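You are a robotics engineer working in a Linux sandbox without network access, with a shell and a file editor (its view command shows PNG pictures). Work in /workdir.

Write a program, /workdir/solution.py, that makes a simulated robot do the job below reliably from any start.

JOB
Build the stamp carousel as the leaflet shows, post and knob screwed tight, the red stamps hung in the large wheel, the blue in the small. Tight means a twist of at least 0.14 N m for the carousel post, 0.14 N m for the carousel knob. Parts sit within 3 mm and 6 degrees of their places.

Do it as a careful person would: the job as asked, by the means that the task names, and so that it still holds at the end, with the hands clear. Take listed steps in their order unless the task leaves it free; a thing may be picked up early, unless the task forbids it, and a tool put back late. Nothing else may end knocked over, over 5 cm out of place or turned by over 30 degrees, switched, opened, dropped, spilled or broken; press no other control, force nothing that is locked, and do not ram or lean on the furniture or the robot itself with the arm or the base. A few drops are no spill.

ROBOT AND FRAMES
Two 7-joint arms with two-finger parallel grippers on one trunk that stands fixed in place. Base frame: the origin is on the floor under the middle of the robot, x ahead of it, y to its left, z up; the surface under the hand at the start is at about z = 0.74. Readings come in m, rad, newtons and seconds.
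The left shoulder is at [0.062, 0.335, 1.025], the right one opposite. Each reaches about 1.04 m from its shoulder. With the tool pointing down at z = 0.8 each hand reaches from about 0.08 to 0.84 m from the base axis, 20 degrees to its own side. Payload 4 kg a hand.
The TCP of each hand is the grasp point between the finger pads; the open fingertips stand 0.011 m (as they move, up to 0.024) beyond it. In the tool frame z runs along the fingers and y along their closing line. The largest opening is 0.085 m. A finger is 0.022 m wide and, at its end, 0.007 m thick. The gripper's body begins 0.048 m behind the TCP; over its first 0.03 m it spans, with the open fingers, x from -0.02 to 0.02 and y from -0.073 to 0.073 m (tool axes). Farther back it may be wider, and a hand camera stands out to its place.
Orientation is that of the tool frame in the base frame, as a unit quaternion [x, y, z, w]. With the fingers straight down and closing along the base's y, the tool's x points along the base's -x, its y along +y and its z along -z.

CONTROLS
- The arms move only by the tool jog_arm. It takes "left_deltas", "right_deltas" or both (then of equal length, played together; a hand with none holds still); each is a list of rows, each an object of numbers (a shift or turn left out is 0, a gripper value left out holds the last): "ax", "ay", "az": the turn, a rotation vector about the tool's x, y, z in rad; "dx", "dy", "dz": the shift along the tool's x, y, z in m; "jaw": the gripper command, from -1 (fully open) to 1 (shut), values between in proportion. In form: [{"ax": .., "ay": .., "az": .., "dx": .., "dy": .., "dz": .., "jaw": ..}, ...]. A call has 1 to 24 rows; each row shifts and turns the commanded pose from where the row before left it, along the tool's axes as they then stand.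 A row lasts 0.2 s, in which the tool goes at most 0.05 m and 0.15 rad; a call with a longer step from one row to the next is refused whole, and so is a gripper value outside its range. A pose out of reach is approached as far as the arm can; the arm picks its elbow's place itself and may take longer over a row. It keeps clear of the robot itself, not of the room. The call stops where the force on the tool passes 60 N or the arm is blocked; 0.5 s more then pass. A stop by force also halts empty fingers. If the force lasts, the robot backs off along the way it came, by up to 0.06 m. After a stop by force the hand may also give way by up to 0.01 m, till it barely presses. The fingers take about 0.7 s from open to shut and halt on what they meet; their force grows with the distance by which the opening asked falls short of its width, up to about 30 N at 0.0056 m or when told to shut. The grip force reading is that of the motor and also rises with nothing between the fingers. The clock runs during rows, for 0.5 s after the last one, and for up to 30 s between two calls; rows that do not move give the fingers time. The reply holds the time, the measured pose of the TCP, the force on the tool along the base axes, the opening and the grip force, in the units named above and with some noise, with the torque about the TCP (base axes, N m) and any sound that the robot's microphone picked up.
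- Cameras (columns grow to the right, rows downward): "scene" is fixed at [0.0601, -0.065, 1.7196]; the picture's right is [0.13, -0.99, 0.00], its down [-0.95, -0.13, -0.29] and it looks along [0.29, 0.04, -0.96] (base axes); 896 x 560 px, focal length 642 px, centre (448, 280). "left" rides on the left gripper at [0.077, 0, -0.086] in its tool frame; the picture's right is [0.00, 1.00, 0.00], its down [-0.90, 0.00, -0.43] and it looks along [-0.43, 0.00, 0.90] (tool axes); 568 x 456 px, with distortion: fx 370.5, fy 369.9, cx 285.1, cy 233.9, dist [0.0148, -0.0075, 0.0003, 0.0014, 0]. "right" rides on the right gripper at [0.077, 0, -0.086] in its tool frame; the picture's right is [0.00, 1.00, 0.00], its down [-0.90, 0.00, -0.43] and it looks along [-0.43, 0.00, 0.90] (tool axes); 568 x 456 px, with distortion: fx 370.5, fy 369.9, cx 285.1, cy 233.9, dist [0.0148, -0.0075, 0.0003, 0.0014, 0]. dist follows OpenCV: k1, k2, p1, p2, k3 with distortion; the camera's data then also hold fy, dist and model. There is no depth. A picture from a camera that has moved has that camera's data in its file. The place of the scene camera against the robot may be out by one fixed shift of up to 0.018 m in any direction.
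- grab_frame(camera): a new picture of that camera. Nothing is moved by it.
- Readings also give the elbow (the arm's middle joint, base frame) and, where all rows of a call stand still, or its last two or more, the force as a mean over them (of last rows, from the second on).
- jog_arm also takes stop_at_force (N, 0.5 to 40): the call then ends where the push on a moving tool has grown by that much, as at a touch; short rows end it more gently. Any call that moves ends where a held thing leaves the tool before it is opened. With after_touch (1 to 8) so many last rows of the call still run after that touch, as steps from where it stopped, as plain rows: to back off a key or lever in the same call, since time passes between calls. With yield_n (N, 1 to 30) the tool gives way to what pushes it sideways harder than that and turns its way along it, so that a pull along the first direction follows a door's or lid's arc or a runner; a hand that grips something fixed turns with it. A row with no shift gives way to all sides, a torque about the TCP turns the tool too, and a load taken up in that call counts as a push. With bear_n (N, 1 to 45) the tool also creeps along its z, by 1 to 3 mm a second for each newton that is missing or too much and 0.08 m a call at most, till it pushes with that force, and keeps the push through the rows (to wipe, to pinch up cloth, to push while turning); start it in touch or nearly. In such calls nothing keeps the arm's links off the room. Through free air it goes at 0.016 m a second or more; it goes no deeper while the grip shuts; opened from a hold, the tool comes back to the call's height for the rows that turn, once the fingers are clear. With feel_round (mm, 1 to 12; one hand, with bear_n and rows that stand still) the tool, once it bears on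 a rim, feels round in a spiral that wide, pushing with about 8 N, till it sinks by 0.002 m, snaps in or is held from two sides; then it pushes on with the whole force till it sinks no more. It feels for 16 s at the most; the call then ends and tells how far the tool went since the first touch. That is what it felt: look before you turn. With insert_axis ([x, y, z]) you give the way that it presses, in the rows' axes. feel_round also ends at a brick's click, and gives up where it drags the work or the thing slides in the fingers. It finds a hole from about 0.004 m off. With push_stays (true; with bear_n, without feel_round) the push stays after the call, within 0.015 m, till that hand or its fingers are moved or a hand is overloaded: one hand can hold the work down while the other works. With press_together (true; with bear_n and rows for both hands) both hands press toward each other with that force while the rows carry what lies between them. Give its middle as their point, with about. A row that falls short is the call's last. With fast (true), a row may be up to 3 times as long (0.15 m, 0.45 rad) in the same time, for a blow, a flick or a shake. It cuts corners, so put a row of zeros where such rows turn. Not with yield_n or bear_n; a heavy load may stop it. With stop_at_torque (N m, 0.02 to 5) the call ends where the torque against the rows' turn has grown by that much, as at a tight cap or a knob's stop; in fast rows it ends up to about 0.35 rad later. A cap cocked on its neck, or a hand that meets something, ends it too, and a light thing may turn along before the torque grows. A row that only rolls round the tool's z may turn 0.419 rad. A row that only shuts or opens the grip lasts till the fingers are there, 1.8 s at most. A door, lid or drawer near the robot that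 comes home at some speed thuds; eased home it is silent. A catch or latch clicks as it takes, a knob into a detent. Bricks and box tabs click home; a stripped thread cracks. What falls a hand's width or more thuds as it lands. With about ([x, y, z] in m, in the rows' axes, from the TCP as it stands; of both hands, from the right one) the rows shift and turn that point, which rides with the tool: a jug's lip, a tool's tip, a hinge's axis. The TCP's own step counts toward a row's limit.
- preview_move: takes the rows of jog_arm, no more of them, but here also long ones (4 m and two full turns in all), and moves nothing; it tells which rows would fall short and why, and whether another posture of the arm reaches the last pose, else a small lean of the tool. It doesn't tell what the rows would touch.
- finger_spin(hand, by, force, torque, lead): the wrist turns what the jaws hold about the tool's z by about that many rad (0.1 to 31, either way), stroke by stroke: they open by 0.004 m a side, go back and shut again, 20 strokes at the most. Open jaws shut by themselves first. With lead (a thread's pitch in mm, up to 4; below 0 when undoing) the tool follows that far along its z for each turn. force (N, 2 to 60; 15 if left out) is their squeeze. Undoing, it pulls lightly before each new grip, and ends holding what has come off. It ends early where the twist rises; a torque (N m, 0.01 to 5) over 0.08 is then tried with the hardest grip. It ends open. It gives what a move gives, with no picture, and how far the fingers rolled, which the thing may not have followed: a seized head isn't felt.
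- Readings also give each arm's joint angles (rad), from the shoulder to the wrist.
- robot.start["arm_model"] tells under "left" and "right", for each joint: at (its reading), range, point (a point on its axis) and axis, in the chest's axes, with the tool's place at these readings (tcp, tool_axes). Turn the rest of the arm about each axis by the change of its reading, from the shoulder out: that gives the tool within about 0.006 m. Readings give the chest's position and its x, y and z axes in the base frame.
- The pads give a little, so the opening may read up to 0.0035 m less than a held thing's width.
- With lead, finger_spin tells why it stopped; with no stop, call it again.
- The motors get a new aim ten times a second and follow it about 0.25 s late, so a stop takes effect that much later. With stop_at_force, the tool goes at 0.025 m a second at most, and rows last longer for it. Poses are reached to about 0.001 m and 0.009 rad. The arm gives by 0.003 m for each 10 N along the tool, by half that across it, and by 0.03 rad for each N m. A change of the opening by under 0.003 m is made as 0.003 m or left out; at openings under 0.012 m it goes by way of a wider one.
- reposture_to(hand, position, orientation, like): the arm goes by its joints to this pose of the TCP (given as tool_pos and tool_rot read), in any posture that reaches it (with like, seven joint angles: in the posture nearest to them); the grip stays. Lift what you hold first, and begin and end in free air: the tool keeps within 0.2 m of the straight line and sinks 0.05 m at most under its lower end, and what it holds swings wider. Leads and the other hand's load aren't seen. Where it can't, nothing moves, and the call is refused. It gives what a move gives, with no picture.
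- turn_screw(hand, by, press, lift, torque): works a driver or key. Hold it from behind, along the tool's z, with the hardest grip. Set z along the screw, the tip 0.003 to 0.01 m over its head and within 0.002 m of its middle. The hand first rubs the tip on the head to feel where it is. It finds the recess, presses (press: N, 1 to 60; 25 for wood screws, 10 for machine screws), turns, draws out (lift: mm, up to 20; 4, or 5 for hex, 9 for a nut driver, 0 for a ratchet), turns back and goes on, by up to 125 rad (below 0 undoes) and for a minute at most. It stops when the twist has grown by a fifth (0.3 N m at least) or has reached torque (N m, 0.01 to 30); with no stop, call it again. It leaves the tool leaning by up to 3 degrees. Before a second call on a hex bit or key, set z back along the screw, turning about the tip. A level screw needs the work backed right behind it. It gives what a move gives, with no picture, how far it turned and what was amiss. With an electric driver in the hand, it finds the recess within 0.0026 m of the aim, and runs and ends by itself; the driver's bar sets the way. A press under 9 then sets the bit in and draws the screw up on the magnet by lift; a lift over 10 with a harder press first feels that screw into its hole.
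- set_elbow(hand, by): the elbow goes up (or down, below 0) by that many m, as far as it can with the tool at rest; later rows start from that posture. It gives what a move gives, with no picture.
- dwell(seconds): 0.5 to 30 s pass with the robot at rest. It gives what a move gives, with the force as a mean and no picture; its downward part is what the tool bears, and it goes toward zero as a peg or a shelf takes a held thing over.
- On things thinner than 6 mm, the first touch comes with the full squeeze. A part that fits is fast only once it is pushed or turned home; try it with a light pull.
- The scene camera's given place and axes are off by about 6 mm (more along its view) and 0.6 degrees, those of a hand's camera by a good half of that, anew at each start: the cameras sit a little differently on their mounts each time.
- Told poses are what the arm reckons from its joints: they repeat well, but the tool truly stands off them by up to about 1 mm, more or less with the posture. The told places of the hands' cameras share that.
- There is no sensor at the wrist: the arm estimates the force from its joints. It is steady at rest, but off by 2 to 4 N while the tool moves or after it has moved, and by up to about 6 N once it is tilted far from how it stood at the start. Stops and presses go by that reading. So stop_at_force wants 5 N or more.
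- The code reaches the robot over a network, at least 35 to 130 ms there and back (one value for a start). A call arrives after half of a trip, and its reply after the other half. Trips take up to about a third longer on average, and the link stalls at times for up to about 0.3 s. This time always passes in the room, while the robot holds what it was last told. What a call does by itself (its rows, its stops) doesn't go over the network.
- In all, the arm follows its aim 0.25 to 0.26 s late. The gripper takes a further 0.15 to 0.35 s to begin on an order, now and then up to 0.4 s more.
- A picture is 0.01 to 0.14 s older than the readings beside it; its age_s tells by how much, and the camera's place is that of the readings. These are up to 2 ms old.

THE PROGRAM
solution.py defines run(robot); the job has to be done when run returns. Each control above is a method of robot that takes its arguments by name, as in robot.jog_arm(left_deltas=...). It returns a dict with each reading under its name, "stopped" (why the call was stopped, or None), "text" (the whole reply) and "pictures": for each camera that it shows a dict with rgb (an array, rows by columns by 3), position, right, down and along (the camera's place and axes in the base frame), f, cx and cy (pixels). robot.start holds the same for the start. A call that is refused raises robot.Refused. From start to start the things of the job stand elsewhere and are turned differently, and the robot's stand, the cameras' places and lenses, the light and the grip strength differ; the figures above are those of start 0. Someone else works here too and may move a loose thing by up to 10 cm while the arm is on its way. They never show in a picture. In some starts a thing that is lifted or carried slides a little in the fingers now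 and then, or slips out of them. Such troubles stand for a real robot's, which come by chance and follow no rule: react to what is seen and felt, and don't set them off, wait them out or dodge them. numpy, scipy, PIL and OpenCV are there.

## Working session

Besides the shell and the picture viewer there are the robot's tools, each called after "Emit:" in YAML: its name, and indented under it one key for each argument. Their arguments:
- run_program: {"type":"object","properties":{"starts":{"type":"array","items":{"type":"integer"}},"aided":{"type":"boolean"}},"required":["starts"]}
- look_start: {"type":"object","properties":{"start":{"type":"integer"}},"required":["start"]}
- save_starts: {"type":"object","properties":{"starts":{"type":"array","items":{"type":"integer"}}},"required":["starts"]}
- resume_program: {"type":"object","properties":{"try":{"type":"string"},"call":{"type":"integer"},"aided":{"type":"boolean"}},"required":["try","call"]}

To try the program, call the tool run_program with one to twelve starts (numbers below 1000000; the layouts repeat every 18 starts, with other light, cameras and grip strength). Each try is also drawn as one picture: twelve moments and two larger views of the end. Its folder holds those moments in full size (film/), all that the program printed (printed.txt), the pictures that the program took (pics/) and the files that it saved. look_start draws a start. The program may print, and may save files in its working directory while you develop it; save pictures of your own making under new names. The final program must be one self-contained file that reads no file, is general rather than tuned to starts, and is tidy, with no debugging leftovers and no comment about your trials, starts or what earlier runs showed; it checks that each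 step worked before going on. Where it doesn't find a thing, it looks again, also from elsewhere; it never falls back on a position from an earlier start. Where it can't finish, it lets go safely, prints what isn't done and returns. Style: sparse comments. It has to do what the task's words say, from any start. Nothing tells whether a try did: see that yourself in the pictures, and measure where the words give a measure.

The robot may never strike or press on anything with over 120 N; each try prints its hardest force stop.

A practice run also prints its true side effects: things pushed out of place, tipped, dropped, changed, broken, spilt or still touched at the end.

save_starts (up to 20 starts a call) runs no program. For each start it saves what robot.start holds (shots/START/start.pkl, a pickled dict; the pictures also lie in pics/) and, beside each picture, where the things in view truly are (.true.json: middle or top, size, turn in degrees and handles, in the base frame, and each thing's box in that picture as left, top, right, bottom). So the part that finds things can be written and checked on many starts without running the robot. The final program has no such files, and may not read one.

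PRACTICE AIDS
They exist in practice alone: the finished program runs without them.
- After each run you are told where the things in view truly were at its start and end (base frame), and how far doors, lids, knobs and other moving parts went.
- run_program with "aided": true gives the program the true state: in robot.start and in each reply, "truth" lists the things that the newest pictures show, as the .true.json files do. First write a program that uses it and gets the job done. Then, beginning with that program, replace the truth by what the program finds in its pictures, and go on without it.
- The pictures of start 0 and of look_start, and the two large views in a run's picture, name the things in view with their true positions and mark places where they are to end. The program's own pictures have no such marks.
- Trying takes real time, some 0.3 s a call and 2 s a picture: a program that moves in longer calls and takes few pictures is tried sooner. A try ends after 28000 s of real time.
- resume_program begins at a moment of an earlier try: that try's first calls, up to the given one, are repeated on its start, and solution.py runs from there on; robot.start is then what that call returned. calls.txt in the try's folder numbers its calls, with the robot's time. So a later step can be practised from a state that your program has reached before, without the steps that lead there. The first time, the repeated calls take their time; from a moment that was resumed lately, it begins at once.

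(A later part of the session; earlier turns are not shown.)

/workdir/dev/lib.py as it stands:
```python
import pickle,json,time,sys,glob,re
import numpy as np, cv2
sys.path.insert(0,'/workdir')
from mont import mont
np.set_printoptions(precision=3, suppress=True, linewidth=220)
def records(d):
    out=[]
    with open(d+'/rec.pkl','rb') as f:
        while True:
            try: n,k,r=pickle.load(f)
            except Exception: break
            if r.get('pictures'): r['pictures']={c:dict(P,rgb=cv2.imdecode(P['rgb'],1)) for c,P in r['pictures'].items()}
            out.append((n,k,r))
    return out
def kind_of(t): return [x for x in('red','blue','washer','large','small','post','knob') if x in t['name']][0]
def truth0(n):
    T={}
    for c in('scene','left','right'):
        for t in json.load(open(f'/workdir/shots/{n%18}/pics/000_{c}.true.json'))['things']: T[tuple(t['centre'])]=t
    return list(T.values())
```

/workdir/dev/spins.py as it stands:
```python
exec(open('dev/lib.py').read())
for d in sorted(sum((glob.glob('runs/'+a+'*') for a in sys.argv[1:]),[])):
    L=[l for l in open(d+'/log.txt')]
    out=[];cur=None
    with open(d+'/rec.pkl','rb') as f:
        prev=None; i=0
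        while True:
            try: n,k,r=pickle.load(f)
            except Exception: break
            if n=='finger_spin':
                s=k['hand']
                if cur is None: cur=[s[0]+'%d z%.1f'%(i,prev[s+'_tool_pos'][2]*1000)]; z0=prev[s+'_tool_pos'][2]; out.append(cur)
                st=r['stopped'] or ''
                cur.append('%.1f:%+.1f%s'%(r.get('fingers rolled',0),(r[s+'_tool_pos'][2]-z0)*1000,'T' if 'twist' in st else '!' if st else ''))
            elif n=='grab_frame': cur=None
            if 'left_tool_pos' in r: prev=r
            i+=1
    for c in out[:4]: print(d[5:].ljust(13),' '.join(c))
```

Emit:
run_program:
  starts: [171,189,207,163,181,173,174,175,176,177,178,179]
  aided: true

```text
start 171: the program ran to its end; ended at 1139 s after 562 calls; force stops 0; side effects: none; picture: runs/036_start171/film.png
truly, at the start (base frame, m): brass washer middle [0.488, -0.135, 0.759], turned -90.0 degrees; large wheel middle [0.521, 0.22, 0.76], turned -90.0 degrees; red knob stamp middle [0.404, 0.366, 0.752], turned -158.0 degrees; red knob stamp middle [0.338, 0.215, 0.78], turned -90.0 degrees; red knob stamp middle [0.578, 0.107, 0.78], turned 145.0 degrees; red knob stamp middle [0.315, 0.351, 0.771], turned 153.0 degrees; red knob stamp middle [0.313, 0.074, 0.78], turned 151.0 degrees; red knob stamp middle [0.642, -0.026, 0.766], turned 21.0 degrees; brass washer middle [0.428, -0.135, 0.759], turned -90.0 degrees; small wheel middle [0.544, -0.215, 0.76], turned 178.0 degrees; blue knob stamp middle [0.442, -0.176, 0.78], turned -171.0 degrees; blue knob stamp middle [0.46, -0.089, 0.78], turned 112.0 degrees; blue knob stamp middle [0.351, -0.032, 0.78], turned -79.0 degrees; blue knob stamp middle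 [0.311, -0.073, 0.78], turned 93.0 degrees; carousel post middle [0.563, -0.13, 0.806], turned 90.0 degrees; carousel knob middle [0.355, 0.127, 0.765], turned 122.0 degrees
truly, at the end (base frame, m): large wheel middle [0.473, 0.01, 0.845], turned -90.0 degrees; red knob stamp middle [0.422, 0.038, 0.826], turned 131.0 degrees; red knob stamp middle [0.422, -0.021, 0.826], turned -30.0 degrees; red knob stamp middle [0.524, 0.039, 0.826], turned 86.0 degrees; red knob stamp middle [0.472, 0.069, 0.826], turned 168.0 degrees; red knob stamp middle [0.525, -0.021, 0.826], turned -150.0 degrees; red knob stamp middle [0.473, -0.05, 0.826], turned 145.0 degrees; small wheel middle [0.473, 0.01, 0.948], turned 178.0 degrees; blue knob stamp middle [0.472, -0.028, 0.929], turned -173.0 degrees; blue knob stamp middle [0.436, 0.01, 0.929], turned 37.0 degrees; blue knob stamp middle [0.474, 0.047, 0.929], turned -52.0 degrees; blue knob stamp middle [0.51, 0.009, 0.929], turned 3.0 degrees; carousel knob middle [0.473, 0.01, 0.977], turned 174.0 degrees; folded yellow t-shirt middle [0.463, -0.435, 0.771], turned -89.0 degrees; folded yellow t-shirt middle [0.473, -0.43, 0.75], turned -91.0 degrees
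397 Trouble: the small wheel is not where it was.
561 The carousel is built.
real 1828 cpu 79

start 189: the program ran to its end; ended at 1101 s after 521 calls; force stops 0; side effects: none; picture: runs/036_start189/film.png
truly, at the start (base frame, m): brass washer middle [0.488, -0.135, 0.759], turned -90.0 degrees; large wheel middle [0.521, 0.22, 0.76], turned -90.0 degrees; red knob stamp middle [0.404, 0.366, 0.752], turned -158.0 degrees; red knob stamp middle [0.338, 0.215, 0.78], turned -90.0 degrees; red knob stamp middle [0.578, 0.107, 0.78], turned 145.0 degrees; red knob stamp middle [0.315, 0.351, 0.771], turned 153.0 degrees; red knob stamp middle [0.313, 0.074, 0.78], turned 151.0 degrees; red knob stamp middle [0.642, -0.026, 0.766], turned 21.0 degrees; brass washer middle [0.428, -0.135, 0.759], turned -90.0 degrees; small wheel middle [0.544, -0.215, 0.76], turned 178.0 degrees; blue knob stamp middle [0.442, -0.176, 0.78], turned -171.0 degrees; blue knob stamp middle [0.46, -0.089, 0.78], turned 112.0 degrees; blue knob stamp middle [0.351, -0.032, 0.78], turned -79.0 degrees; blue knob stamp middle [0.311, -0.073, 0.78], turned 93.0 degrees; carousel post middle [0.563, -0.13, 0.806], turned 90.0 degrees; carousel knob middle [0.355, 0.127, 0.765], turned 122.0 degrees
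truly, at the end (base frame, m): large wheel middle [0.472, 0.01, 0.845], turned -90.0 degrees; red knob stamp middle [0.421, 0.04, 0.826], turned 114.0 degrees; red knob stamp middle [0.421, -0.02, 0.826], turned -32.0 degrees; red knob stamp middle [0.524, 0.039, 0.826], turned 85.0 degrees; red knob stamp middle [0.472, 0.069, 0.826], turned -177.0 degrees; red knob stamp middle [0.524, -0.02, 0.826], turned -152.0 degrees; red knob stamp middle [0.472, -0.05, 0.826], turned -92.0 degrees; small wheel middle [0.473, 0.01, 0.948], turned 179.0 degrees; blue knob stamp middle [0.472, -0.027, 0.929], turned -171.0 degrees; blue knob stamp middle [0.436, 0.01, 0.929], turned 111.0 degrees; blue knob stamp middle [0.475, 0.047, 0.929], turned -52.0 degrees; blue knob stamp middle [0.51, 0.009, 0.929], turned 2.0 degrees; carousel knob middle [0.473, 0.01, 0.977], turned 174.0 degrees; folded yellow t-shirt middle [0.463, -0.435, 0.771], turned -89.0 degrees; folded yellow t-shirt middle [0.473, -0.43, 0.75], turned -91.0 degrees
520 The carousel is built.
real 1813 cpu 72

start 207: the program ran to its end; ended at 1100 s after 519 calls; force stops 0; side effects: none; picture: runs/036_start207/film.png
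truly, at the start (base frame, m): brass washer middle [0.488, -0.135, 0.759], turned -90.0 degrees; large wheel middle [0.521, 0.22, 0.76], turned -90.0 degrees; red knob stamp middle [0.404, 0.366, 0.752], turned -158.0 degrees; red knob stamp middle [0.578, 0.107, 0.78], turned 145.0 degrees; red knob stamp middle [0.315, 0.351, 0.771], turned 153.0 degrees; red knob stamp middle [0.313, 0.074, 0.78], turned 151.0 degrees; red knob stamp middle [0.642, -0.026, 0.766], turned 21.0 degrees; brass washer middle [0.428, -0.135, 0.759], turned -90.0 degrees; small wheel middle [0.544, -0.215, 0.76], turned 178.0 degrees; blue knob stamp middle [0.442, -0.176, 0.78], turned -171.0 degrees; blue knob stamp middle [0.46, -0.089, 0.78], turned 112.0 degrees; blue knob stamp middle [0.351, -0.032, 0.78], turned -79.0 degrees; blue knob stamp middle [0.311, -0.073, 0.78], turned 93.0 degrees; carousel post middle [0.563, -0.13, 0.806], turned 90.0 degrees; carousel knob middle [0.355, 0.127, 0.765], turned 122.0 degrees; carousel foot middle [0.473, 0.01, 0.808], turned -90.0 degrees
truly, at the end (base frame, m): large wheel middle [0.474, 0.01, 0.845], turned -89.0 degrees; red knob stamp middle [0.423, 0.04, 0.826], turned 133.0 degrees; red knob stamp middle [0.526, 0.04, 0.826], turned 85.0 degrees; red knob stamp middle [0.474, 0.07, 0.826], turned 169.0 degrees; red knob stamp middle [0.527, -0.019, 0.826], turned -149.0 degrees; small wheel middle [0.473, 0.01, 0.948], turned 180.0 degrees; blue knob stamp middle [0.472, -0.027, 0.929], turned -171.0 degrees; blue knob stamp middle [0.436, 0.01, 0.929], turned 23.0 degrees; blue knob stamp middle [0.474, 0.048, 0.929], turned -50.0 degrees; blue knob stamp middle [0.51, 0.01, 0.929], turned 4.0 degrees; carousel knob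 middle [0.474, 0.01, 0.977], turned 175.0 degrees; folded yellow t-shirt middle [0.463, -0.435, 0.771], turned -89.0 degrees; folded yellow t-shirt middle [0.473, -0.43, 0.75], turned -91.0 degrees
518 The carousel is built.
real 1812 cpu 72

start 163: the program ran to its end; ended at 979 s after 453 calls; force stops 0; side effects: none; picture: runs/036_start163/film.png
truly, at the start (base frame, m): brass washer middle [0.538, -0.185, 0.759], turned -90.0 degrees; large wheel middle [0.563, 0.197, 0.76], turned -2.0 degrees; red knob stamp middle [0.384, 0.289, 0.771], turned -95.0 degrees; red knob stamp middle [0.357, 0.024, 0.78], turned -161.0 degrees; red knob stamp middle [0.65, 0.04, 0.78], turned -165.0 degrees; red knob stamp middle [0.383, 0.213, 0.78], turned 80.0 degrees; red knob stamp middle [0.448, 0.165, 0.78], turned -90.0 degrees; red knob stamp middle [0.432, 0.082, 0.78], turned 120.0 degrees; brass washer middle [0.478, -0.185, 0.759], turned -90.0 degrees; small wheel middle [0.583, -0.275, 0.76], turned -90.0 degrees; blue knob stamp middle [0.62, -0.112, 0.78], turned -125.0 degrees; blue knob stamp middle [0.39, -0.104, 0.78], turned 63.0 degrees; blue knob stamp middle [0.503, -0.253, 0.78], turned -3.0 degrees; blue knob stamp middle [0.318, -0.175, 0.751], turned 91.0 degrees; carousel post middle [0.613, -0.18, 0.806], turned 90.0 degrees; carousel knob middle [0.458, -0.274, 0.765], turned 20.0 degrees
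truly, at the end (base frame, m): large wheel middle [0.523, -0.04, 0.845], turned -31.0 degrees; red knob stamp middle [0.525, 0.02, 0.826], turned -66.0 degrees; red knob stamp middle [0.522, -0.101, 0.826], turned -148.0 degrees; red knob stamp middle [0.574, -0.07, 0.826], turned -136.0 degrees; red knob stamp middle [0.472, -0.01, 0.826], turned 123.0 degrees; red knob stamp middle [0.471, -0.069, 0.826], turned -32.0 degrees; red knob stamp middle [0.576, -0.012, 0.826], turned 31.0 degrees; small wheel middle [0.523, -0.04, 0.948], turned -89.0 degrees; blue knob stamp middle [0.56, -0.039, 0.929], turned 40.0 degrees; blue knob stamp middle [0.522, -0.002, 0.929], turned -11.0 degrees; blue knob stamp middle [0.524, -0.077, 0.929], turned -3.0 degrees; blue knob stamp middle [0.486, -0.041, 0.929], turned -167.0 degrees; carousel post middle [0.523, -0.04, 0.914], turned 78.0 degrees; carousel knob middle [0.523, -0.04, 0.977], turned 9.0 degrees; folded yellow t-shirt middle [0.513, -0.484, 0.771], turned -89.0 degrees; folded yellow t-shirt middle [0.523, -0.48, 0.75], turned -91.0 degrees
452 The carousel is built.
real 1663 cpu 62

start 181: the program ran to its end; ended at 1036 s after 462 calls; force stops 0; side effects: none; picture: runs/036_start181/film.png
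truly, at the start (base frame, m): brass washer middle [0.538, -0.185, 0.759], turned -90.0 degrees; large wheel middle [0.563, 0.197, 0.76], turned -2.0 degrees; red knob stamp middle [0.384, 0.289, 0.771], turned -95.0 degrees; red knob stamp middle [0.357, 0.024, 0.78], turned -161.0 degrees; red knob stamp middle [0.65, 0.04, 0.78], turned -165.0 degrees; red knob stamp middle [0.383, 0.213, 0.78], turned 80.0 degrees; red knob stamp middle [0.448, 0.165, 0.78], turned -90.0 degrees; red knob stamp middle [0.432, 0.082, 0.78], turned 120.0 degrees; brass washer middle [0.478, -0.185, 0.759], turned -90.0 degrees; small wheel middle [0.583, -0.275, 0.76], turned -90.0 degrees; blue knob stamp middle [0.62, -0.112, 0.78], turned -125.0 degrees; blue knob stamp middle [0.39, -0.104, 0.78], turned 63.0 degrees; blue knob stamp middle [0.503, -0.253, 0.78], turned -3.0 degrees; blue knob stamp middle [0.318, -0.175, 0.751], turned 91.0 degrees; carousel post middle [0.613, -0.18, 0.806], turned 90.0 degrees; carousel knob middle [0.458, -0.274, 0.765], turned 20.0 degrees
truly, at the end (base frame, m): large wheel middle [0.523, -0.04, 0.845], turned -30.0 degrees; red knob stamp middle [0.523, 0.019, 0.826], turned -65.0 degrees; red knob stamp middle [0.522, -0.099, 0.826], turned -148.0 degrees; red knob stamp middle [0.574, -0.07, 0.826], turned -136.0 degrees; red knob stamp middle [0.472, -0.01, 0.826], turned 78.0 degrees; red knob stamp middle [0.471, -0.07, 0.826], turned -31.0 degrees; red knob stamp middle [0.575, -0.011, 0.826], turned 45.0 degrees; small wheel middle [0.523, -0.04, 0.948], turned -89.0 degrees; blue knob stamp middle [0.56, -0.04, 0.929], turned 38.0 degrees; blue knob stamp middle [0.523, -0.003, 0.929], turned -11.0 degrees; blue knob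 stamp middle [0.524, -0.078, 0.929], turned -2.0 degrees; blue knob stamp middle [0.486, -0.041, 0.929], turned -168.0 degrees; carousel post middle [0.523, -0.04, 0.914], turned 78.0 degrees; carousel knob middle [0.523, -0.04, 0.977], turned 10.0 degrees; folded yellow t-shirt middle [0.513, -0.484, 0.771], turned -89.0 degrees; folded yellow t-shirt middle [0.523, -0.48, 0.75], turned -91.0 degrees
461 The carousel is built.
real 1712 cpu 60

start 173: the program ran to its end; ended at 913 s after 409 calls; force stops 0; side effects: none; picture: runs/036_start173/film.png
truly, at the start (base frame, m): brass washer middle [0.488, -0.135, 0.759], turned -90.0 degrees; large wheel middle [0.521, 0.22, 0.76], turned -90.0 degrees; red knob stamp middle [0.349, 0.307, 0.78], turned -61.0 degrees; red knob stamp middle [0.316, 0.202, 0.78], turned 138.0 degrees; red knob stamp middle [0.356, 0.043, 0.78], turned 99.0 degrees; red knob stamp middle [0.415, 0.274, 0.78], turned -90.0 degrees; red knob stamp middle [0.593, 0.088, 0.78], turned -113.0 degrees; red knob stamp middle [0.376, -0.1, 0.78], turned 0.0 degrees; brass washer middle [0.428, -0.135, 0.759], turned -90.0 degrees; small wheel middle [0.533, -0.225, 0.76], turned -90.0 degrees; blue knob stamp middle [0.381, -0.22, 0.78], turned -161.0 degrees; blue knob stamp middle [0.4, -0.274, 0.78], turned -52.0 degrees; blue knob stamp middle [0.37, -0.145, 0.78], turned -3.0 degrees; blue knob stamp middle [0.447, -0.179, 0.78], turned 47.0 degrees; carousel post middle [0.563, -0.13, 0.806], turned 90.0 degrees; carousel knob middle [0.305, -0.048, 0.765], turned 29.0 degrees
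truly, at the end (base frame, m): large wheel middle [0.473, 0.01, 0.845], turned -91.0 degrees; red knob stamp middle [0.474, 0.069, 0.826], turned -33.0 degrees; red knob stamp middle [0.421, -0.02, 0.826], turned -164.0 degrees; red knob stamp middle [0.422, 0.04, 0.826], turned -92.0 degrees; red knob stamp middle [0.525, 0.038, 0.826], turned -157.0 degrees; red knob stamp middle [0.473, -0.05, 0.826], turned 13.0 degrees; small wheel middle [0.473, 0.01, 0.948], turned -89.0 degrees; blue knob stamp middle [0.436, 0.009, 0.929], turned -174.0 degrees; blue knob stamp middle [0.474, -0.028, 0.929], turned -67.0 degrees; blue knob stamp middle [0.473, 0.047, 0.929], turned -97.0 degrees; blue knob stamp middle [0.51, 0.011, 0.929], turned -146.0 degrees; carousel post middle [0.473, 0.01, 0.914], turned 86.0 degrees; carousel knob middle [0.473, 0.01, 0.977], turned 101.0 degrees; folded yellow t-shirt middle [0.463, -0.435, 0.771], turned -89.0 degrees; folded yellow t-shirt middle [0.473, -0.43, 0.75], turned -91.0 degrees
408 The carousel is built.
real 1539 cpu 49

start 174: the program ran to its end; ended at 1068 s after 500 calls; force stops 0; side effects: none; picture: runs/036_start174/film.png
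truly, at the start (base frame, m): brass washer middle [0.488, -0.185, 0.759], turned -90.0 degrees; large wheel middle [0.494, 0.154, 0.76], turned 170.0 degrees; red knob stamp middle [0.331, 0.307, 0.752], turned 176.0 degrees; red knob stamp middle [0.328, 0.179, 0.78], turned -6.0 degrees; red knob stamp middle [0.308, -0.034, 0.78], turned 106.0 degrees; red knob stamp middle [0.421, 0.295, 0.771], turned -30.0 degrees; red knob stamp middle [0.311, 0.085, 0.78], turned 63.0 degrees; red knob stamp middle [0.572, -0.024, 0.78], turned -127.0 degrees; brass washer middle [0.428, -0.185, 0.759], turned -90.0 degrees; small wheel middle [0.533, -0.275, 0.76], turned -90.0 degrees; blue knob stamp middle [0.58, -0.088, 0.78], turned 171.0 degrees; blue knob stamp middle [0.29, -0.253, 0.771], turned -129.0 degrees; blue knob stamp middle [0.317, 0.019, 0.78], turned 165.0 degrees; blue knob stamp middle [0.363, -0.204, 0.78], turned -54.0 degrees; carousel post middle [0.563, -0.18, 0.806], turned 90.0 degrees; carousel knob middle [0.311, -0.129, 0.765], turned 123.0 degrees
truly, at the end (base frame, m): large wheel middle [0.473, -0.04, 0.845], turned 150.0 degrees; red knob stamp middle [0.421, -0.011, 0.826], turned -65.0 degrees; red knob stamp middle [0.473, 0.019, 0.826], turned -30.0 degrees; red knob stamp middle [0.526, -0.01, 0.826], turned -56.0 degrees; red knob stamp middle [0.525, -0.07, 0.826], turned 23.0 degrees; small wheel middle [0.473, -0.04, 0.948], turned -90.0 degrees; blue knob stamp middle [0.436, -0.041, 0.929], turned 169.0 degrees; blue knob stamp middle [0.473, -0.077, 0.929], turned -128.0 degrees; blue knob stamp middle [0.473, -0.003, 0.929], turned 168.0 degrees; blue knob stamp middle [0.51, -0.039, 0.929], turned 99.0 degrees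; carousel knob middle [0.473, -0.04, 0.977], turned 128.0 degrees; folded yellow t-shirt middle [0.463, -0.485, 0.771], turned -89.0 degrees; folded yellow t-shirt middle [0.473, -0.48, 0.75], turned -91.0 degrees
179 Trouble: the red stamp slipped out of the fingers.
499 The carousel is built.
real 1745 cpu 64

start 175: the program ran to its end; ended at 986 s after 465 calls; force stops 0; side effects: none; picture: runs/036_start175/film.png
truly, at the start (base frame, m): brass washer middle [0.538, -0.085, 0.759], turned -90.0 degrees; large wheel middle [0.571, 0.27, 0.76], turned -90.0 degrees; red knob stamp middle [0.463, 0.475, 0.771], turned 74.0 degrees; red knob stamp middle [0.375, 0.142, 0.78], turned -20.0 degrees; red knob stamp middle [0.404, 0.264, 0.78], turned -49.0 degrees; red knob stamp middle [0.415, 0.375, 0.771], turned -26.0 degrees; red knob stamp middle [0.41, -0.061, 0.78], turned 70.0 degrees; red knob stamp middle [0.423, -0.108, 0.78], turned 166.0 degrees; brass washer middle [0.478, -0.085, 0.759], turned -90.0 degrees; small wheel middle [0.583, -0.175, 0.76], turned -90.0 degrees; blue knob stamp middle [0.371, -0.224, 0.78], turned -27.0 degrees; blue knob stamp middle [0.362, -0.069, 0.78], turned 67.0 degrees; blue knob stamp middle [0.629, -0.024, 0.78], turned 99.0 degrees; blue knob stamp middle [0.501, -0.232, 0.78], turned -99.0 degrees; carousel post middle [0.613, -0.08, 0.806], turned 90.0 degrees; carousel knob middle [0.723, 0.022, 0.758], turned 84.0 degrees
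truly, at the end (base frame, m): large wheel middle [0.523, 0.06, 0.845], turned -91.0 degrees; red knob stamp middle [0.524, 0.119, 0.826], turned 75.0 degrees; red knob stamp middle [0.576, 0.089, 0.826], turned -134.0 degrees; red knob stamp middle [0.472, 0.03, 0.826], turned 10.0 degrees; red knob stamp middle [0.472, 0.091, 0.826], turned 18.0 degrees; red knob stamp middle [0.576, 0.03, 0.826], turned 84.0 degrees; red knob stamp middle [0.524, -0.001, 0.826], turned 177.0 degrees; small wheel middle [0.524, 0.06, 0.948], turned -91.0 degrees; blue knob stamp middle [0.522, 0.023, 0.929], turned -41.0 degrees; blue knob stamp middle [0.561, 0.059, 0.929], turned -25.0 degrees; blue knob stamp middle [0.524, 0.097, 0.929], turned 82.0 degrees; blue knob stamp middle [0.487, 0.06, 0.929], turned -112.0 degrees; carousel knob middle [0.523, 0.06, 0.977], turned -86.0 degrees; folded yellow t-shirt middle [0.513, -0.384, 0.771], turned -89.0 degrees; folded yellow t-shirt middle [0.523, -0.38, 0.75], turned -91.0 degrees
464 The carousel is built.
real 1673 cpu 68

start 176: the program ran to its end; ended at 962 s after 442 calls; force stops 0; side effects: none; picture: runs/036_start176/film.png
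truly, at the start (base frame, m): brass washer middle [0.538, -0.085, 0.759], turned -90.0 degrees; large wheel middle [0.571, 0.27, 0.76], turned -90.0 degrees; red knob stamp middle [0.367, 0.324, 0.78], turned 147.0 degrees; red knob stamp middle [0.45, 0.264, 0.78], turned 78.0 degrees; red knob stamp middle [0.356, 0.034, 0.78], turned 35.0 degrees; red knob stamp middle [0.454, 0.359, 0.78], turned -62.0 degrees; red knob stamp middle [0.386, 0.15, 0.78], turned -162.0 degrees; red knob stamp middle [0.623, 0.114, 0.78], turned -71.0 degrees; brass washer middle [0.478, -0.085, 0.759], turned -90.0 degrees; small wheel middle [0.583, -0.175, 0.76], turned -90.0 degrees; blue knob stamp middle [0.368, -0.121, 0.78], turned -104.0 degrees; blue knob stamp middle [0.41, 0.056, 0.78], turned -174.0 degrees; blue knob stamp middle [0.438, -0.057, 0.78], turned 86.0 degrees; blue knob stamp middle [0.392, -0.015, 0.78], turned -104.0 degrees; carousel post middle [0.613, -0.08, 0.806], turned 90.0 degrees; carousel knob middle [0.461, -0.221, 0.765], turned -89.0 degrees
truly, at the end (base frame, m): large wheel middle [0.523, 0.06, 0.845], turned -90.0 degrees; red knob stamp middle [0.472, 0.031, 0.826], turned 131.0 degrees; red knob stamp middle [0.575, 0.03, 0.826], turned -75.0 degrees; red knob stamp middle [0.471, 0.09, 0.826], turned -41.0 degrees; red knob stamp middle [0.523, 0.001, 0.826], turned -67.0 degrees; red knob stamp middle [0.575, 0.09, 0.826], turned -175.0 degrees; small wheel middle [0.523, 0.06, 0.948], turned -89.0 degrees; blue knob stamp middle [0.524, 0.023, 0.929], turned -88.0 degrees; blue knob stamp middle [0.522, 0.098, 0.929], turned -173.0 degrees; blue knob stamp middle [0.56, 0.061, 0.929], turned 12.0 degrees; blue knob stamp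 middle [0.486, 0.06, 0.929], turned -43.0 degrees; carousel post middle [0.523, 0.06, 0.914], turned -146.0 degrees; carousel knob middle [0.523, 0.06, 0.977], turned -93.0 degrees; folded yellow t-shirt middle [0.513, -0.385, 0.771], turned -89.0 degrees; folded yellow t-shirt middle [0.523, -0.381, 0.75], turned -91.0 degrees
441 The carousel is built.
real 1621 cpu 63

start 177: the program ran to its end; ended at 926 s after 425 calls; force stops 0; side effects: none; picture: runs/036_start177/film.png
truly, at the start (base frame, m): brass washer middle [0.438, -0.185, 0.759], turned -90.0 degrees; large wheel middle [0.471, 0.17, 0.76], turned -90.0 degrees; red knob stamp middle [0.324, 0.208, 0.78], turned 141.0 degrees; red knob stamp middle [0.297, -0.077, 0.78], turned 140.0 degrees; red knob stamp middle [0.351, 0.153, 0.78], turned 157.0 degrees; red knob stamp middle [0.547, 0.285, 0.771], turned 132.0 degrees; red knob stamp middle [0.294, 0.15, 0.78], turned -13.0 degrees; red knob stamp middle [0.295, -0.005, 0.78], turned 42.0 degrees; brass washer middle [0.378, -0.185, 0.759], turned -90.0 degrees; small wheel middle [0.524, -0.289, 0.76], turned 89.0 degrees; blue knob stamp middle [0.453, -0.143, 0.78], turned 162.0 degrees; blue knob stamp middle [0.404, -0.234, 0.78], turned -116.0 degrees; blue knob stamp middle [0.311, -0.155, 0.78], turned -105.0 degrees; blue knob stamp middle [0.35, -0.33, 0.78], turned -134.0 degrees; carousel post middle [0.513, -0.18, 0.806], turned 90.0 degrees; carousel knob middle [0.426, -0.325, 0.765], turned 78.0 degrees
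truly, at the end (base frame, m): large wheel middle [0.423, -0.039, 0.845], turned -89.0 degrees; red knob stamp middle [0.371, -0.011, 0.826], turned 141.0 degrees; red knob stamp middle [0.424, -0.098, 0.826], turned 171.0 degrees; red knob stamp middle [0.372, -0.071, 0.826], turned -144.0 degrees; red knob stamp middle [0.422, 0.02, 0.826], turned 132.0 degrees; small wheel middle [0.423, -0.04, 0.948], turned 91.0 degrees; blue knob stamp middle [0.423, -0.001, 0.929], turned -167.0 degrees; blue knob stamp middle [0.386, -0.041, 0.929], turned -115.0 degrees; blue knob stamp middle [0.461, -0.039, 0.929], turned 36.0 degrees; blue knob stamp middle [0.425, -0.077, 0.929], turned -133.0 degrees; carousel post middle [0.423, -0.04, 0.914], turned 85.0 degrees; folded yellow t-shirt middle [0.413, -0.485, 0.771], turned -89.0 degrees; folded yellow t-shirt middle [0.423, -0.48, 0.75], turned -91.0 degrees
424 The carousel is built.
real 1572 cpu 55

start 178: the program ran to its end; ended at 1017 s after 463 calls; force stops 0; side effects: none; picture: runs/036_start178/film.png
truly, at the start (base frame, m): brass washer middle [0.538, -0.085, 0.759], turned -90.0 degrees; large wheel middle [0.571, 0.27, 0.76], turned -90.0 degrees; red knob stamp middle [0.352, 0.398, 0.771], turned -109.0 degrees; red knob stamp middle [0.421, 0.0, 0.78], turned -63.0 degrees; red knob stamp middle [0.371, -0.006, 0.78], turned -162.0 degrees; red knob stamp middle [0.449, 0.395, 0.771], turned -164.0 degrees; red knob stamp middle [0.397, 0.198, 0.78], turned -91.0 degrees; red knob stamp middle [0.637, 0.067, 0.78], turned 104.0 degrees; brass washer middle [0.478, -0.085, 0.759], turned -90.0 degrees; small wheel middle [0.583, -0.175, 0.76], turned -90.0 degrees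; blue knob stamp middle [0.34, -0.151, 0.771], turned -66.0 degrees; blue knob stamp middle [0.387, -0.074, 0.78], turned 66.0 degrees; blue knob stamp middle [0.36, -0.216, 0.78], turned 150.0 degrees; blue knob stamp middle [0.468, -0.197, 0.78], turned 64.0 degrees; carousel post middle [0.613, -0.08, 0.806], turned 90.0 degrees; carousel knob middle [0.355, 0.06, 0.765], turned 87.0 degrees
truly, at the end (base frame, m): large wheel middle [0.523, 0.06, 0.845], turned -92.0 degrees; red knob stamp middle [0.525, 0.119, 0.826], turned -96.0 degrees; red knob stamp middle [0.471, 0.032, 0.826], turned -36.0 degrees; red knob stamp middle [0.573, 0.028, 0.826], turned -89.0 degrees; red knob stamp middle [0.473, 0.091, 0.826], turned -152.0 degrees; red knob stamp middle [0.576, 0.087, 0.826], turned -165.0 degrees; red knob stamp middle [0.522, 0.001, 0.826], turned 151.0 degrees; small wheel middle [0.523, 0.06, 0.948], turned -93.0 degrees; blue knob stamp middle [0.561, 0.058, 0.929], turned -129.0 degrees; blue knob stamp middle [0.525, 0.097, 0.929], turned 62.0 degrees; blue knob stamp middle [0.52, 0.022, 0.929], turned 147.0 degrees; blue knob stamp middle [0.486, 0.061, 0.929], turned 60.0 degrees; carousel post middle [0.523, 0.06, 0.914], turned 84.0 degrees; carousel knob middle [0.523, 0.06, 0.977], turned 113.0 degrees; folded yellow t-shirt middle [0.513, -0.384, 0.771], turned -89.0 degrees; folded yellow t-shirt middle [0.523, -0.38, 0.75], turned -91.0 degrees
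88 Trouble: the large wheel is not where it was.
462 The carousel is built.
real 1691 cpu 59

start 179: the program ran to its end; ended at 1023 s after 471 calls; force stops 0; side effects: none; picture: runs/036_start179/film.png
truly, at the start (base frame, m): brass washer middle [0.588, -0.135, 0.759], turned -90.0 degrees; large wheel middle [0.621, 0.22, 0.76], turned -90.0 degrees; red knob stamp middle [0.582, 0.351, 0.771], turned 72.0 degrees; red knob stamp middle [0.667, 0.1, 0.78], turned -72.0 degrees; red knob stamp middle [0.426, 0.177, 0.78], turned 139.0 degrees; red knob stamp middle [0.469, 0.345, 0.771], turned -112.0 degrees; red knob stamp middle [0.676, 0.027, 0.78], turned 52.0 degrees; red knob stamp middle [0.427, -0.034, 0.78], turned 36.0 degrees; brass washer middle [0.528, -0.135, 0.759], turned -90.0 degrees; small wheel middle [0.633, -0.225, 0.76], turned -90.0 degrees; blue knob stamp middle [0.524, -0.267, 0.78], turned -33.0 degrees; blue knob stamp middle [0.451, -0.141, 0.78], turned -28.0 degrees; blue knob stamp middle [0.428, -0.094, 0.78], turned 126.0 degrees; blue knob stamp middle [0.482, -0.046, 0.78], turned 176.0 degrees; carousel post middle [0.663, -0.13, 0.806], turned 90.0 degrees; carousel knob middle [0.389, 0.085, 0.756], turned -160.0 degrees
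truly, at the end (base frame, m): large wheel middle [0.573, 0.009, 0.845], turned -92.0 degrees; red knob stamp middle [0.623, -0.022, 0.826], turned -107.0 degrees; red knob stamp middle [0.521, -0.019, 0.826], turned -166.0 degrees; red knob stamp middle [0.522, 0.041, 0.826], turned -99.0 degrees; red knob stamp middle [0.625, 0.036, 0.826], turned -7.0 degrees; red knob stamp middle [0.57, -0.05, 0.826], turned 48.0 degrees; small wheel middle [0.573, 0.01, 0.948], turned -90.0 degrees; blue knob stamp middle [0.535, 0.01, 0.929], turned -49.0 degrees; blue knob stamp middle [0.574, -0.027, 0.929], turned 47.0 degrees; blue knob stamp middle [0.611, 0.01, 0.929], turned -54.0 degrees; blue knob stamp middle [0.573, 0.047, 0.929], turned 73.0 degrees; carousel post middle [0.573, 0.01, 0.914], turned 80.0 degrees; carousel knob middle [0.573, 0.01, 0.977], turned -173.0 degrees; folded yellow t-shirt middle [0.563, -0.434, 0.771], turned -89.0 degrees; folded yellow t-shirt middle [0.573, -0.43, 0.75], turned -91.0 degrees
382 Trouble: the blue stamp slipped out of the fingers.
470 The carousel is built.
real 1643 cpu 61
```

```bash
cd /workdir && python dev/finals.py 036; python dev/flips.py 036; grep -h -e unwound -e REFUSED runs/036_*/log.txt; python dev/spins.py 036 | tail -30
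```

```text
start163 large drift  -1 n 6 z [0.826] in-wheel 1.2 nominal 2.3 | small drift  +1 n 4 z [0.929] in-wheel 1.0 nominal 1.4 [('sher', 0.831), ('sher', 0.935), ('post', 0.914), ('knob', 0.977)]
start171 large drift  +0 n 6 z [0.826] in-wheel 2.2 nominal 2.2 | small drift  -2 n 4 z [0.929] in-wheel 1.6 nominal 1.4 [('sher', 0.831), ('sher', 0.935), ('post', 0.914), ('knob', 0.977)]
start173 large drift  -1 n 6 z [0.826] in-wheel 1.2 nominal 2.0 | small drift  +1 n 4 z [0.929] in-wheel 1.2 nominal 1.4 [('sher', 0.831), ('sher', 0.935), ('post', 0.914), ('knob', 0.977)]
start174 large drift  +0 n 6 z [0.826] in-wheel 1.0 nominal 1.0 | small drift  +0 n 4 z [0.929] in-wheel 1.4 nominal 1.4 [('sher', 0.831), ('sher', 0.935), ('post', 0.914), ('knob', 0.977)]
start175 large drift  -1 n 6 z [0.826] in-wheel 2.3 nominal 1.4 | small drift  -1 n 4 z [0.929] in-wheel 1.7 nominal 2.2 [('sher', 0.935), ('sher', 0.831), ('post', 0.914), ('knob', 0.977)]
start176 large drift  +0 n 6 z [0.826] in-wheel 1.4 nominal 1.4 | small drift  +1 n 4 z [0.929] in-wheel 1.2 nominal 1.4 [('sher', 0.935), ('sher', 0.831), ('post', 0.914), ('knob', 0.977)]
start177 large drift  +1 n 6 z [0.826] in-wheel 1.2 nominal 2.2 | small drift  +1 n 4 z [0.929] in-wheel 1.7 nominal 2.2 [('sher', 0.831), ('sher', 0.935), ('post', 0.914), ('knob', 0.977)]
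start178 large drift  -2 n 6 z [0.826] in-wheel 1.5 nominal 3.2 | small drift  -3 n 4 z [0.929] in-wheel 1.4 nominal 3.0 [('sher', 0.935), ('sher', 0.831), ('post', 0.914), ('knob', 0.977)]
start179 large drift  -2 n 6 z [0.826] in-wheel 1.5 nominal 3.2 | small drift  +0 n 4 z [0.929] in-wheel 1.4 nominal 1.4 [('sher', 0.935), ('sher', 0.831), ('post', 0.914), ('knob', 0.977)]
start181 large drift  +0 n 6 z [0.826] in-wheel 1.4 nominal 1.4 | small drift  +1 n 4 z [0.929] in-wheel 1.2 nominal 1.4 [('sher', 0.831), ('sher', 0.935), ('post', 0.914), ('knob', 0.977)]
start189 large drift  +0 n 6 z [0.826] in-wheel 1.0 nominal 1.0 | small drift  -1 n 4 z [0.929] in-wheel 1.7 nominal 2.2 [('sher', 0.831), ('sher', 0.935), ('post', 0.914), ('knob', 0.977)]
start207 large drift  +1 n 6 z [0.826] in-wheel 1.7 nominal 2.2 | small drift  +0 n 4 z [0.929] in-wheel 1.4 nominal 1.4 [('sher', 0.831), ('sher', 0.935), ('post', 0.914), ('knob', 0.977)]
036_start163 | l min j6 -0.03 old 1.20 new 0.64 max|j5| 1.52 flipped 3 | r min j6 0.55 old 0.67 new 0.68 max|j5| 0.94 flipped 0
036_start171 | l min j6 -1.47 old 2.91 new 0.34 max|j5| 2.92 flipped 3 | r min j6 0.21 old 0.60 new 0.24 max|j5| 0.77 flipped 0
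036_start173 | l min j6 0.42 old 0.39 new 0.16 max|j5| 0.50 flipped 0 | r min j6 0.49 old 0.71 new 0.33 max|j5| 0.89 flipped 0
036_start174 | l min j6 0.52 old 0.59 new 0.23 max|j5| 0.71 flipped 0 | r min j6 0.32 old 0.68 new 0.33 max|j5| 0.86 flipped 0
036_start175 | l min j6 0.51 old 0.36 new 0.22 max|j5| 0.41 flipped 0 | r min j6 0.40 old 0.71 new 0.56 max|j5| 0.87 flipped 0
036_start176 | l min j6 0.49 old 0.39 new 0.49 max|j5| 0.66 flipped 0 | r min j6 0.71 old 0.65 new 0.37 max|j5| 0.78 flipped 0
036_start177 | l min j6 0.44 old 0.70 new 0.14 max|j5| 0.73 flipped 0 | r min j6 0.44 old 0.77 new 0.14 max|j5| 0.67 flipped 0
036_start178 | l min j6 0.49 old 0.66 new 0.46 max|j5| 0.86 flipped 0 | r min j6 0.49 old 0.64 new 0.53 max|j5| 0.94 flipped 0
036_start179 | l min j6 0.62 old 0.63 new 0.71 max|j5| 1.13 flipped 0 | r min j6 0.68 old 0.63 new 0.41 max|j5| 0.85 flipped 0
036_start181 | l min j6 -0.06 old 1.16 new 0.65 max|j5| 1.54 flipped 3 | r min j6 0.55 old 0.77 new 0.22 max|j5| 0.68 flipped 0
036_start189 | l min j6 0.33 old 1.04 new 0.47 max|j5| 0.92 flipped 0 | r min j6 0.34 old 0.90 new 0.52 max|j5| 0.93 flipped 0
036_start207 | l min j6 0.34 old 1.21 new 0.47 max|j5| 0.93 flipped 0 | r min j6 0.58 old 0.44 new 0.49 max|j5| 0.67 flipped 0
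  76  126 unwound left [0.38  0.5   1.08  1.899 0.004] [-0.293, 0.124, 0.232, 1.62, -0.031, 1.405, 1.772]
  23   34 unwound right [ 0.38  -0.5    1.08  -1.897  0.003] [-0.298, 0.12, 0.225, 1.621, -0.03, 1.403, 1.772]
  23   36 unwound right [ 0.38  -0.5    1.08  -1.897  0.   ] [-0.272, 0.12, 0.255, 1.623, -0.031, 1.4, 1.773]
 169  248 unwound left [0.38  0.5   1.08  1.9   0.004] [-0.278, 0.12, 0.25, 1.623, -0.033, 1.401, 1.773]
 169  249 unwound left [ 0.38   0.5    1.08   1.899 -0.002] [-0.288, 0.122, 0.234, 1.621, -0.028, 1.405, 1.768]
036_start163  r258 z933.1 2.0:-0.4 3.0:+1.1 3.0:+1.1 3.0:+0.7 3.0:-1.8 3.0:-2.5 3.0:-2.2 3.0:-2.8 2.0:-2.4T 0.3:-2.8T
036_start163  r414 z1009.3 2.0:-2.6 3.0:-0.8 3.0:-1.6 3.0:-2.6 3.0:-2.8 3.0:-3.1 3.0:-4.2 3.0:-4.5 3.0:-5.5 3.0:-5.3 3.0:-8.8 3.0:-6.7 2.4:-7.2T 0.0:-8.6T
036_start171  r350 z935.5 2.0:-0.5 3.0:-0.9 3.0:-1.4 3.0:-1.9 3.0:-2.2 3.0:-2.2 3.0:-5.4 3.0:-5.7 2.0:-6.6T 0.3:-5.3T
036_start171  l520 z1009.2 1.0:-1.5 3.0:-2.1 3.0:-2.9 3.0:-2.9 3.0:-3.8 3.0:-4.6 3.0:-5.0 3.0:-5.3 3.0:-6.0 3.0:-6.5 3.0:-6.9 3.0:-7.1 3.0:-7.7 0.5:-8.8T 0.0:-7.8T
036_start173  r209 z935.1 2.0:-1.3 3.0:-1.7 3.0:-2.6 3.0:-3.0 3.0:-3.2 3.0:-3.6 3.0:-4.1 3.0:-4.9 2.0:-5.2T 0.5:-4.9 0.3:-4.9T
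036_start173  r370 z1009.2 2.0:-1.1 3.0:-1.9 3.0:-2.7 3.0:-3.2 3.0:-3.5 3.0:-4.3 3.0:-4.8 3.0:-5.7 3.0:-6.4 3.0:-6.4 3.0:-6.9 3.0:-7.6 2.4:-8.1T 0.0:-7.7T
036_start174  r297 z934.5 2.0:-2.3 3.0:-0.7 3.0:-1.2 3.0:-0.9 3.0:-1.1 3.0:-4.6 3.0:-2.4 3.0:-2.5 2.0:-4.7T 0.5:-4.6 0.0:-4.6T
036_start174  l458 z1009.1 1.0:-1.6 3.0:-2.1 3.0:-3.3 3.0:-1.5 3.0:-2.1 3.0:-2.6 3.0:-4.9 3.0:-6.2 3.0:-4.6 3.0:-4.2 3.0:-7.3 3.0:-8.5 3.0:-8.6 0.4:-8.6T 0.0:-7.6T
036_start175  r267 z934.7 2.0:-0.7 3.0:-1.3 3.0:-1.2 3.0:-2.4 3.0:-2.3 3.0:-3.6 3.0:-3.8 3.0:-3.8 1.6:-4.7T 0.0:-4.6T
036_start175  l423 z1013.7 1.0:-3.4 3.0:-6.1 3.0:-6.7 3.0:-7.5 3.0:-8.4 3.0:-8.3 3.0:-9.0 3.0:-9.4 3.0:-9.8 3.0:-10.7 3.0:-11.2 3.0:-11.6 3.0:-12.3 0.6:-12.5T 0.0:-11.6T
036_start176  l242 z936.7 1.0:-3.3 3.0:-1.5 3.0:-1.6 3.0:-5.0 3.0:-2.9 3.0:-5.8 3.0:-6.7 3.0:-4.8 3.0:-7.9 0.0:-5.4T 0.0:-6.5T
036_start176  r403 z1010.3 2.0:-5.5 3.0:-3.2 3.0:-3.9 3.0:-4.1 3.0:-4.8 3.0:-5.4 3.0:-5.8 3.0:-6.3 3.0:-6.5 3.0:-6.9 3.0:-8.1 3.0:-8.6 2.4:-8.0T 0.0:-8.5T
036_start177  r231 z934.8 2.1:-0.5 3.0:-1.0 3.0:-1.4 3.0:-2.2 3.0:-2.6 3.0:-3.2 3.0:-3.4 3.0:-4.0 1.6:-3.8T 0.0:-4.2T
036_start177  r386 z1009.0 2.0:-2.1 3.0:-0.7 3.0:-1.0 3.0:-1.3 3.0:-4.2 3.0:-4.4 3.0:-5.1 3.0:-5.7 3.0:-5.9 3.0:-5.9 3.0:-6.5 3.0:-7.2 2.4:-7.5T 0.0:-7.4T
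036_start178  r254 z933.4 2.0:-0.2 3.0:+1.4 3.0:+0.6 3.0:+1.0 3.0:-1.9 3.0:-3.1 3.0:-0.8 3.0:-3.8 1.6:-4.0T 0.0:-2.7T
036_start178  l421 z1008.6 1.0:-2.5 3.0:-1.1 3.0:-1.7 3.0:-2.2 3.0:-2.7 3.0:-3.7 3.0:-3.9 3.0:-4.4 3.0:-4.9 3.0:-5.5 3.0:-6.0 3.0:-6.5 3.0:-7.0 0.4:-7.3T 0.0:-7.7T
036_start179  r248 z935.3 2.0:-2.4 3.0:-1.0 3.0:-1.3 3.0:-2.3 3.0:-2.1 3.0:-2.6 3.0:-2.6 3.0:-5.5 2.0:-5.8T 0.5:-5.9 0.3:-5.8T
036_start179  r432 z1012.1 2.0:-3.3 3.0:-3.7 3.0:-4.1 3.0:-5.0 3.0:-5.2 3.0:-8.2 3.0:-6.6 3.0:-6.5 3.0:-9.5 3.0:-10.5 3.0:-10.5 3.0:-10.9 2.4:-12.0T 0.0:-10.3T
036_start181  r264 z933.9 2.0:-2.2 3.0:-0.2 3.0:-0.3 3.0:-1.2 3.0:-2.0 3.0:-2.1 3.0:-2.3 3.0:-2.7 2.0:-3.5T 0.5:-3.4 0.5:-3.6 0.0:-3.5T
036_start181  r423 z1010.0 2.0:-2.7 3.0:-3.0 3.0:-3.6 3.0:-4.7 3.0:-4.9 3.0:-5.6 3.0:-5.9 3.0:-7.0 3.0:-7.1 3.0:-7.9 3.0:-7.8 3.0:-8.7 2.4:-8.8T 0.0:-7.9T
036_start189  r326 z934.2 2.0:-0.1 3.0:-0.7 3.0:-1.7 3.0:-1.5 3.0:-2.1 3.0:-3.1 3.0:-3.6 3.0:-3.5 1.6:-4.1T 0.0:-3.9T
036_start189  l479 z1009.4 1.0:-2.2 3.0:-3.5 3.0:-1.3 3.0:-1.9 3.0:-2.8 3.0:-2.9 3.0:-5.6 3.0:-7.0 3.0:-4.6 3.0:-7.9 3.0:-6.3 3.0:-6.7 3.0:-7.2 0.6:-7.1T 0.0:-8.2T
036_start207  r318 z933.9 2.0:-3.4 3.0:+0.9 3.0:-1.8 3.0:-2.0 3.0:-2.8 3.0:-3.0 3.0:-3.9 3.0:-4.2 2.3:-5.0T 0.3:-3.6T
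036_start207  l477 z1009.4 1.0:-2.0 3.0:-1.8 3.0:-2.8 3.0:-3.5 3.0:-4.2 3.0:-4.3 3.0:-4.7 3.0:-5.5 3.0:-6.3 3.0:-6.6 3.0:-7.1 3.0:-7.5 3.0:-8.0 0.5:-9.1T 0.0:-7.7T
```

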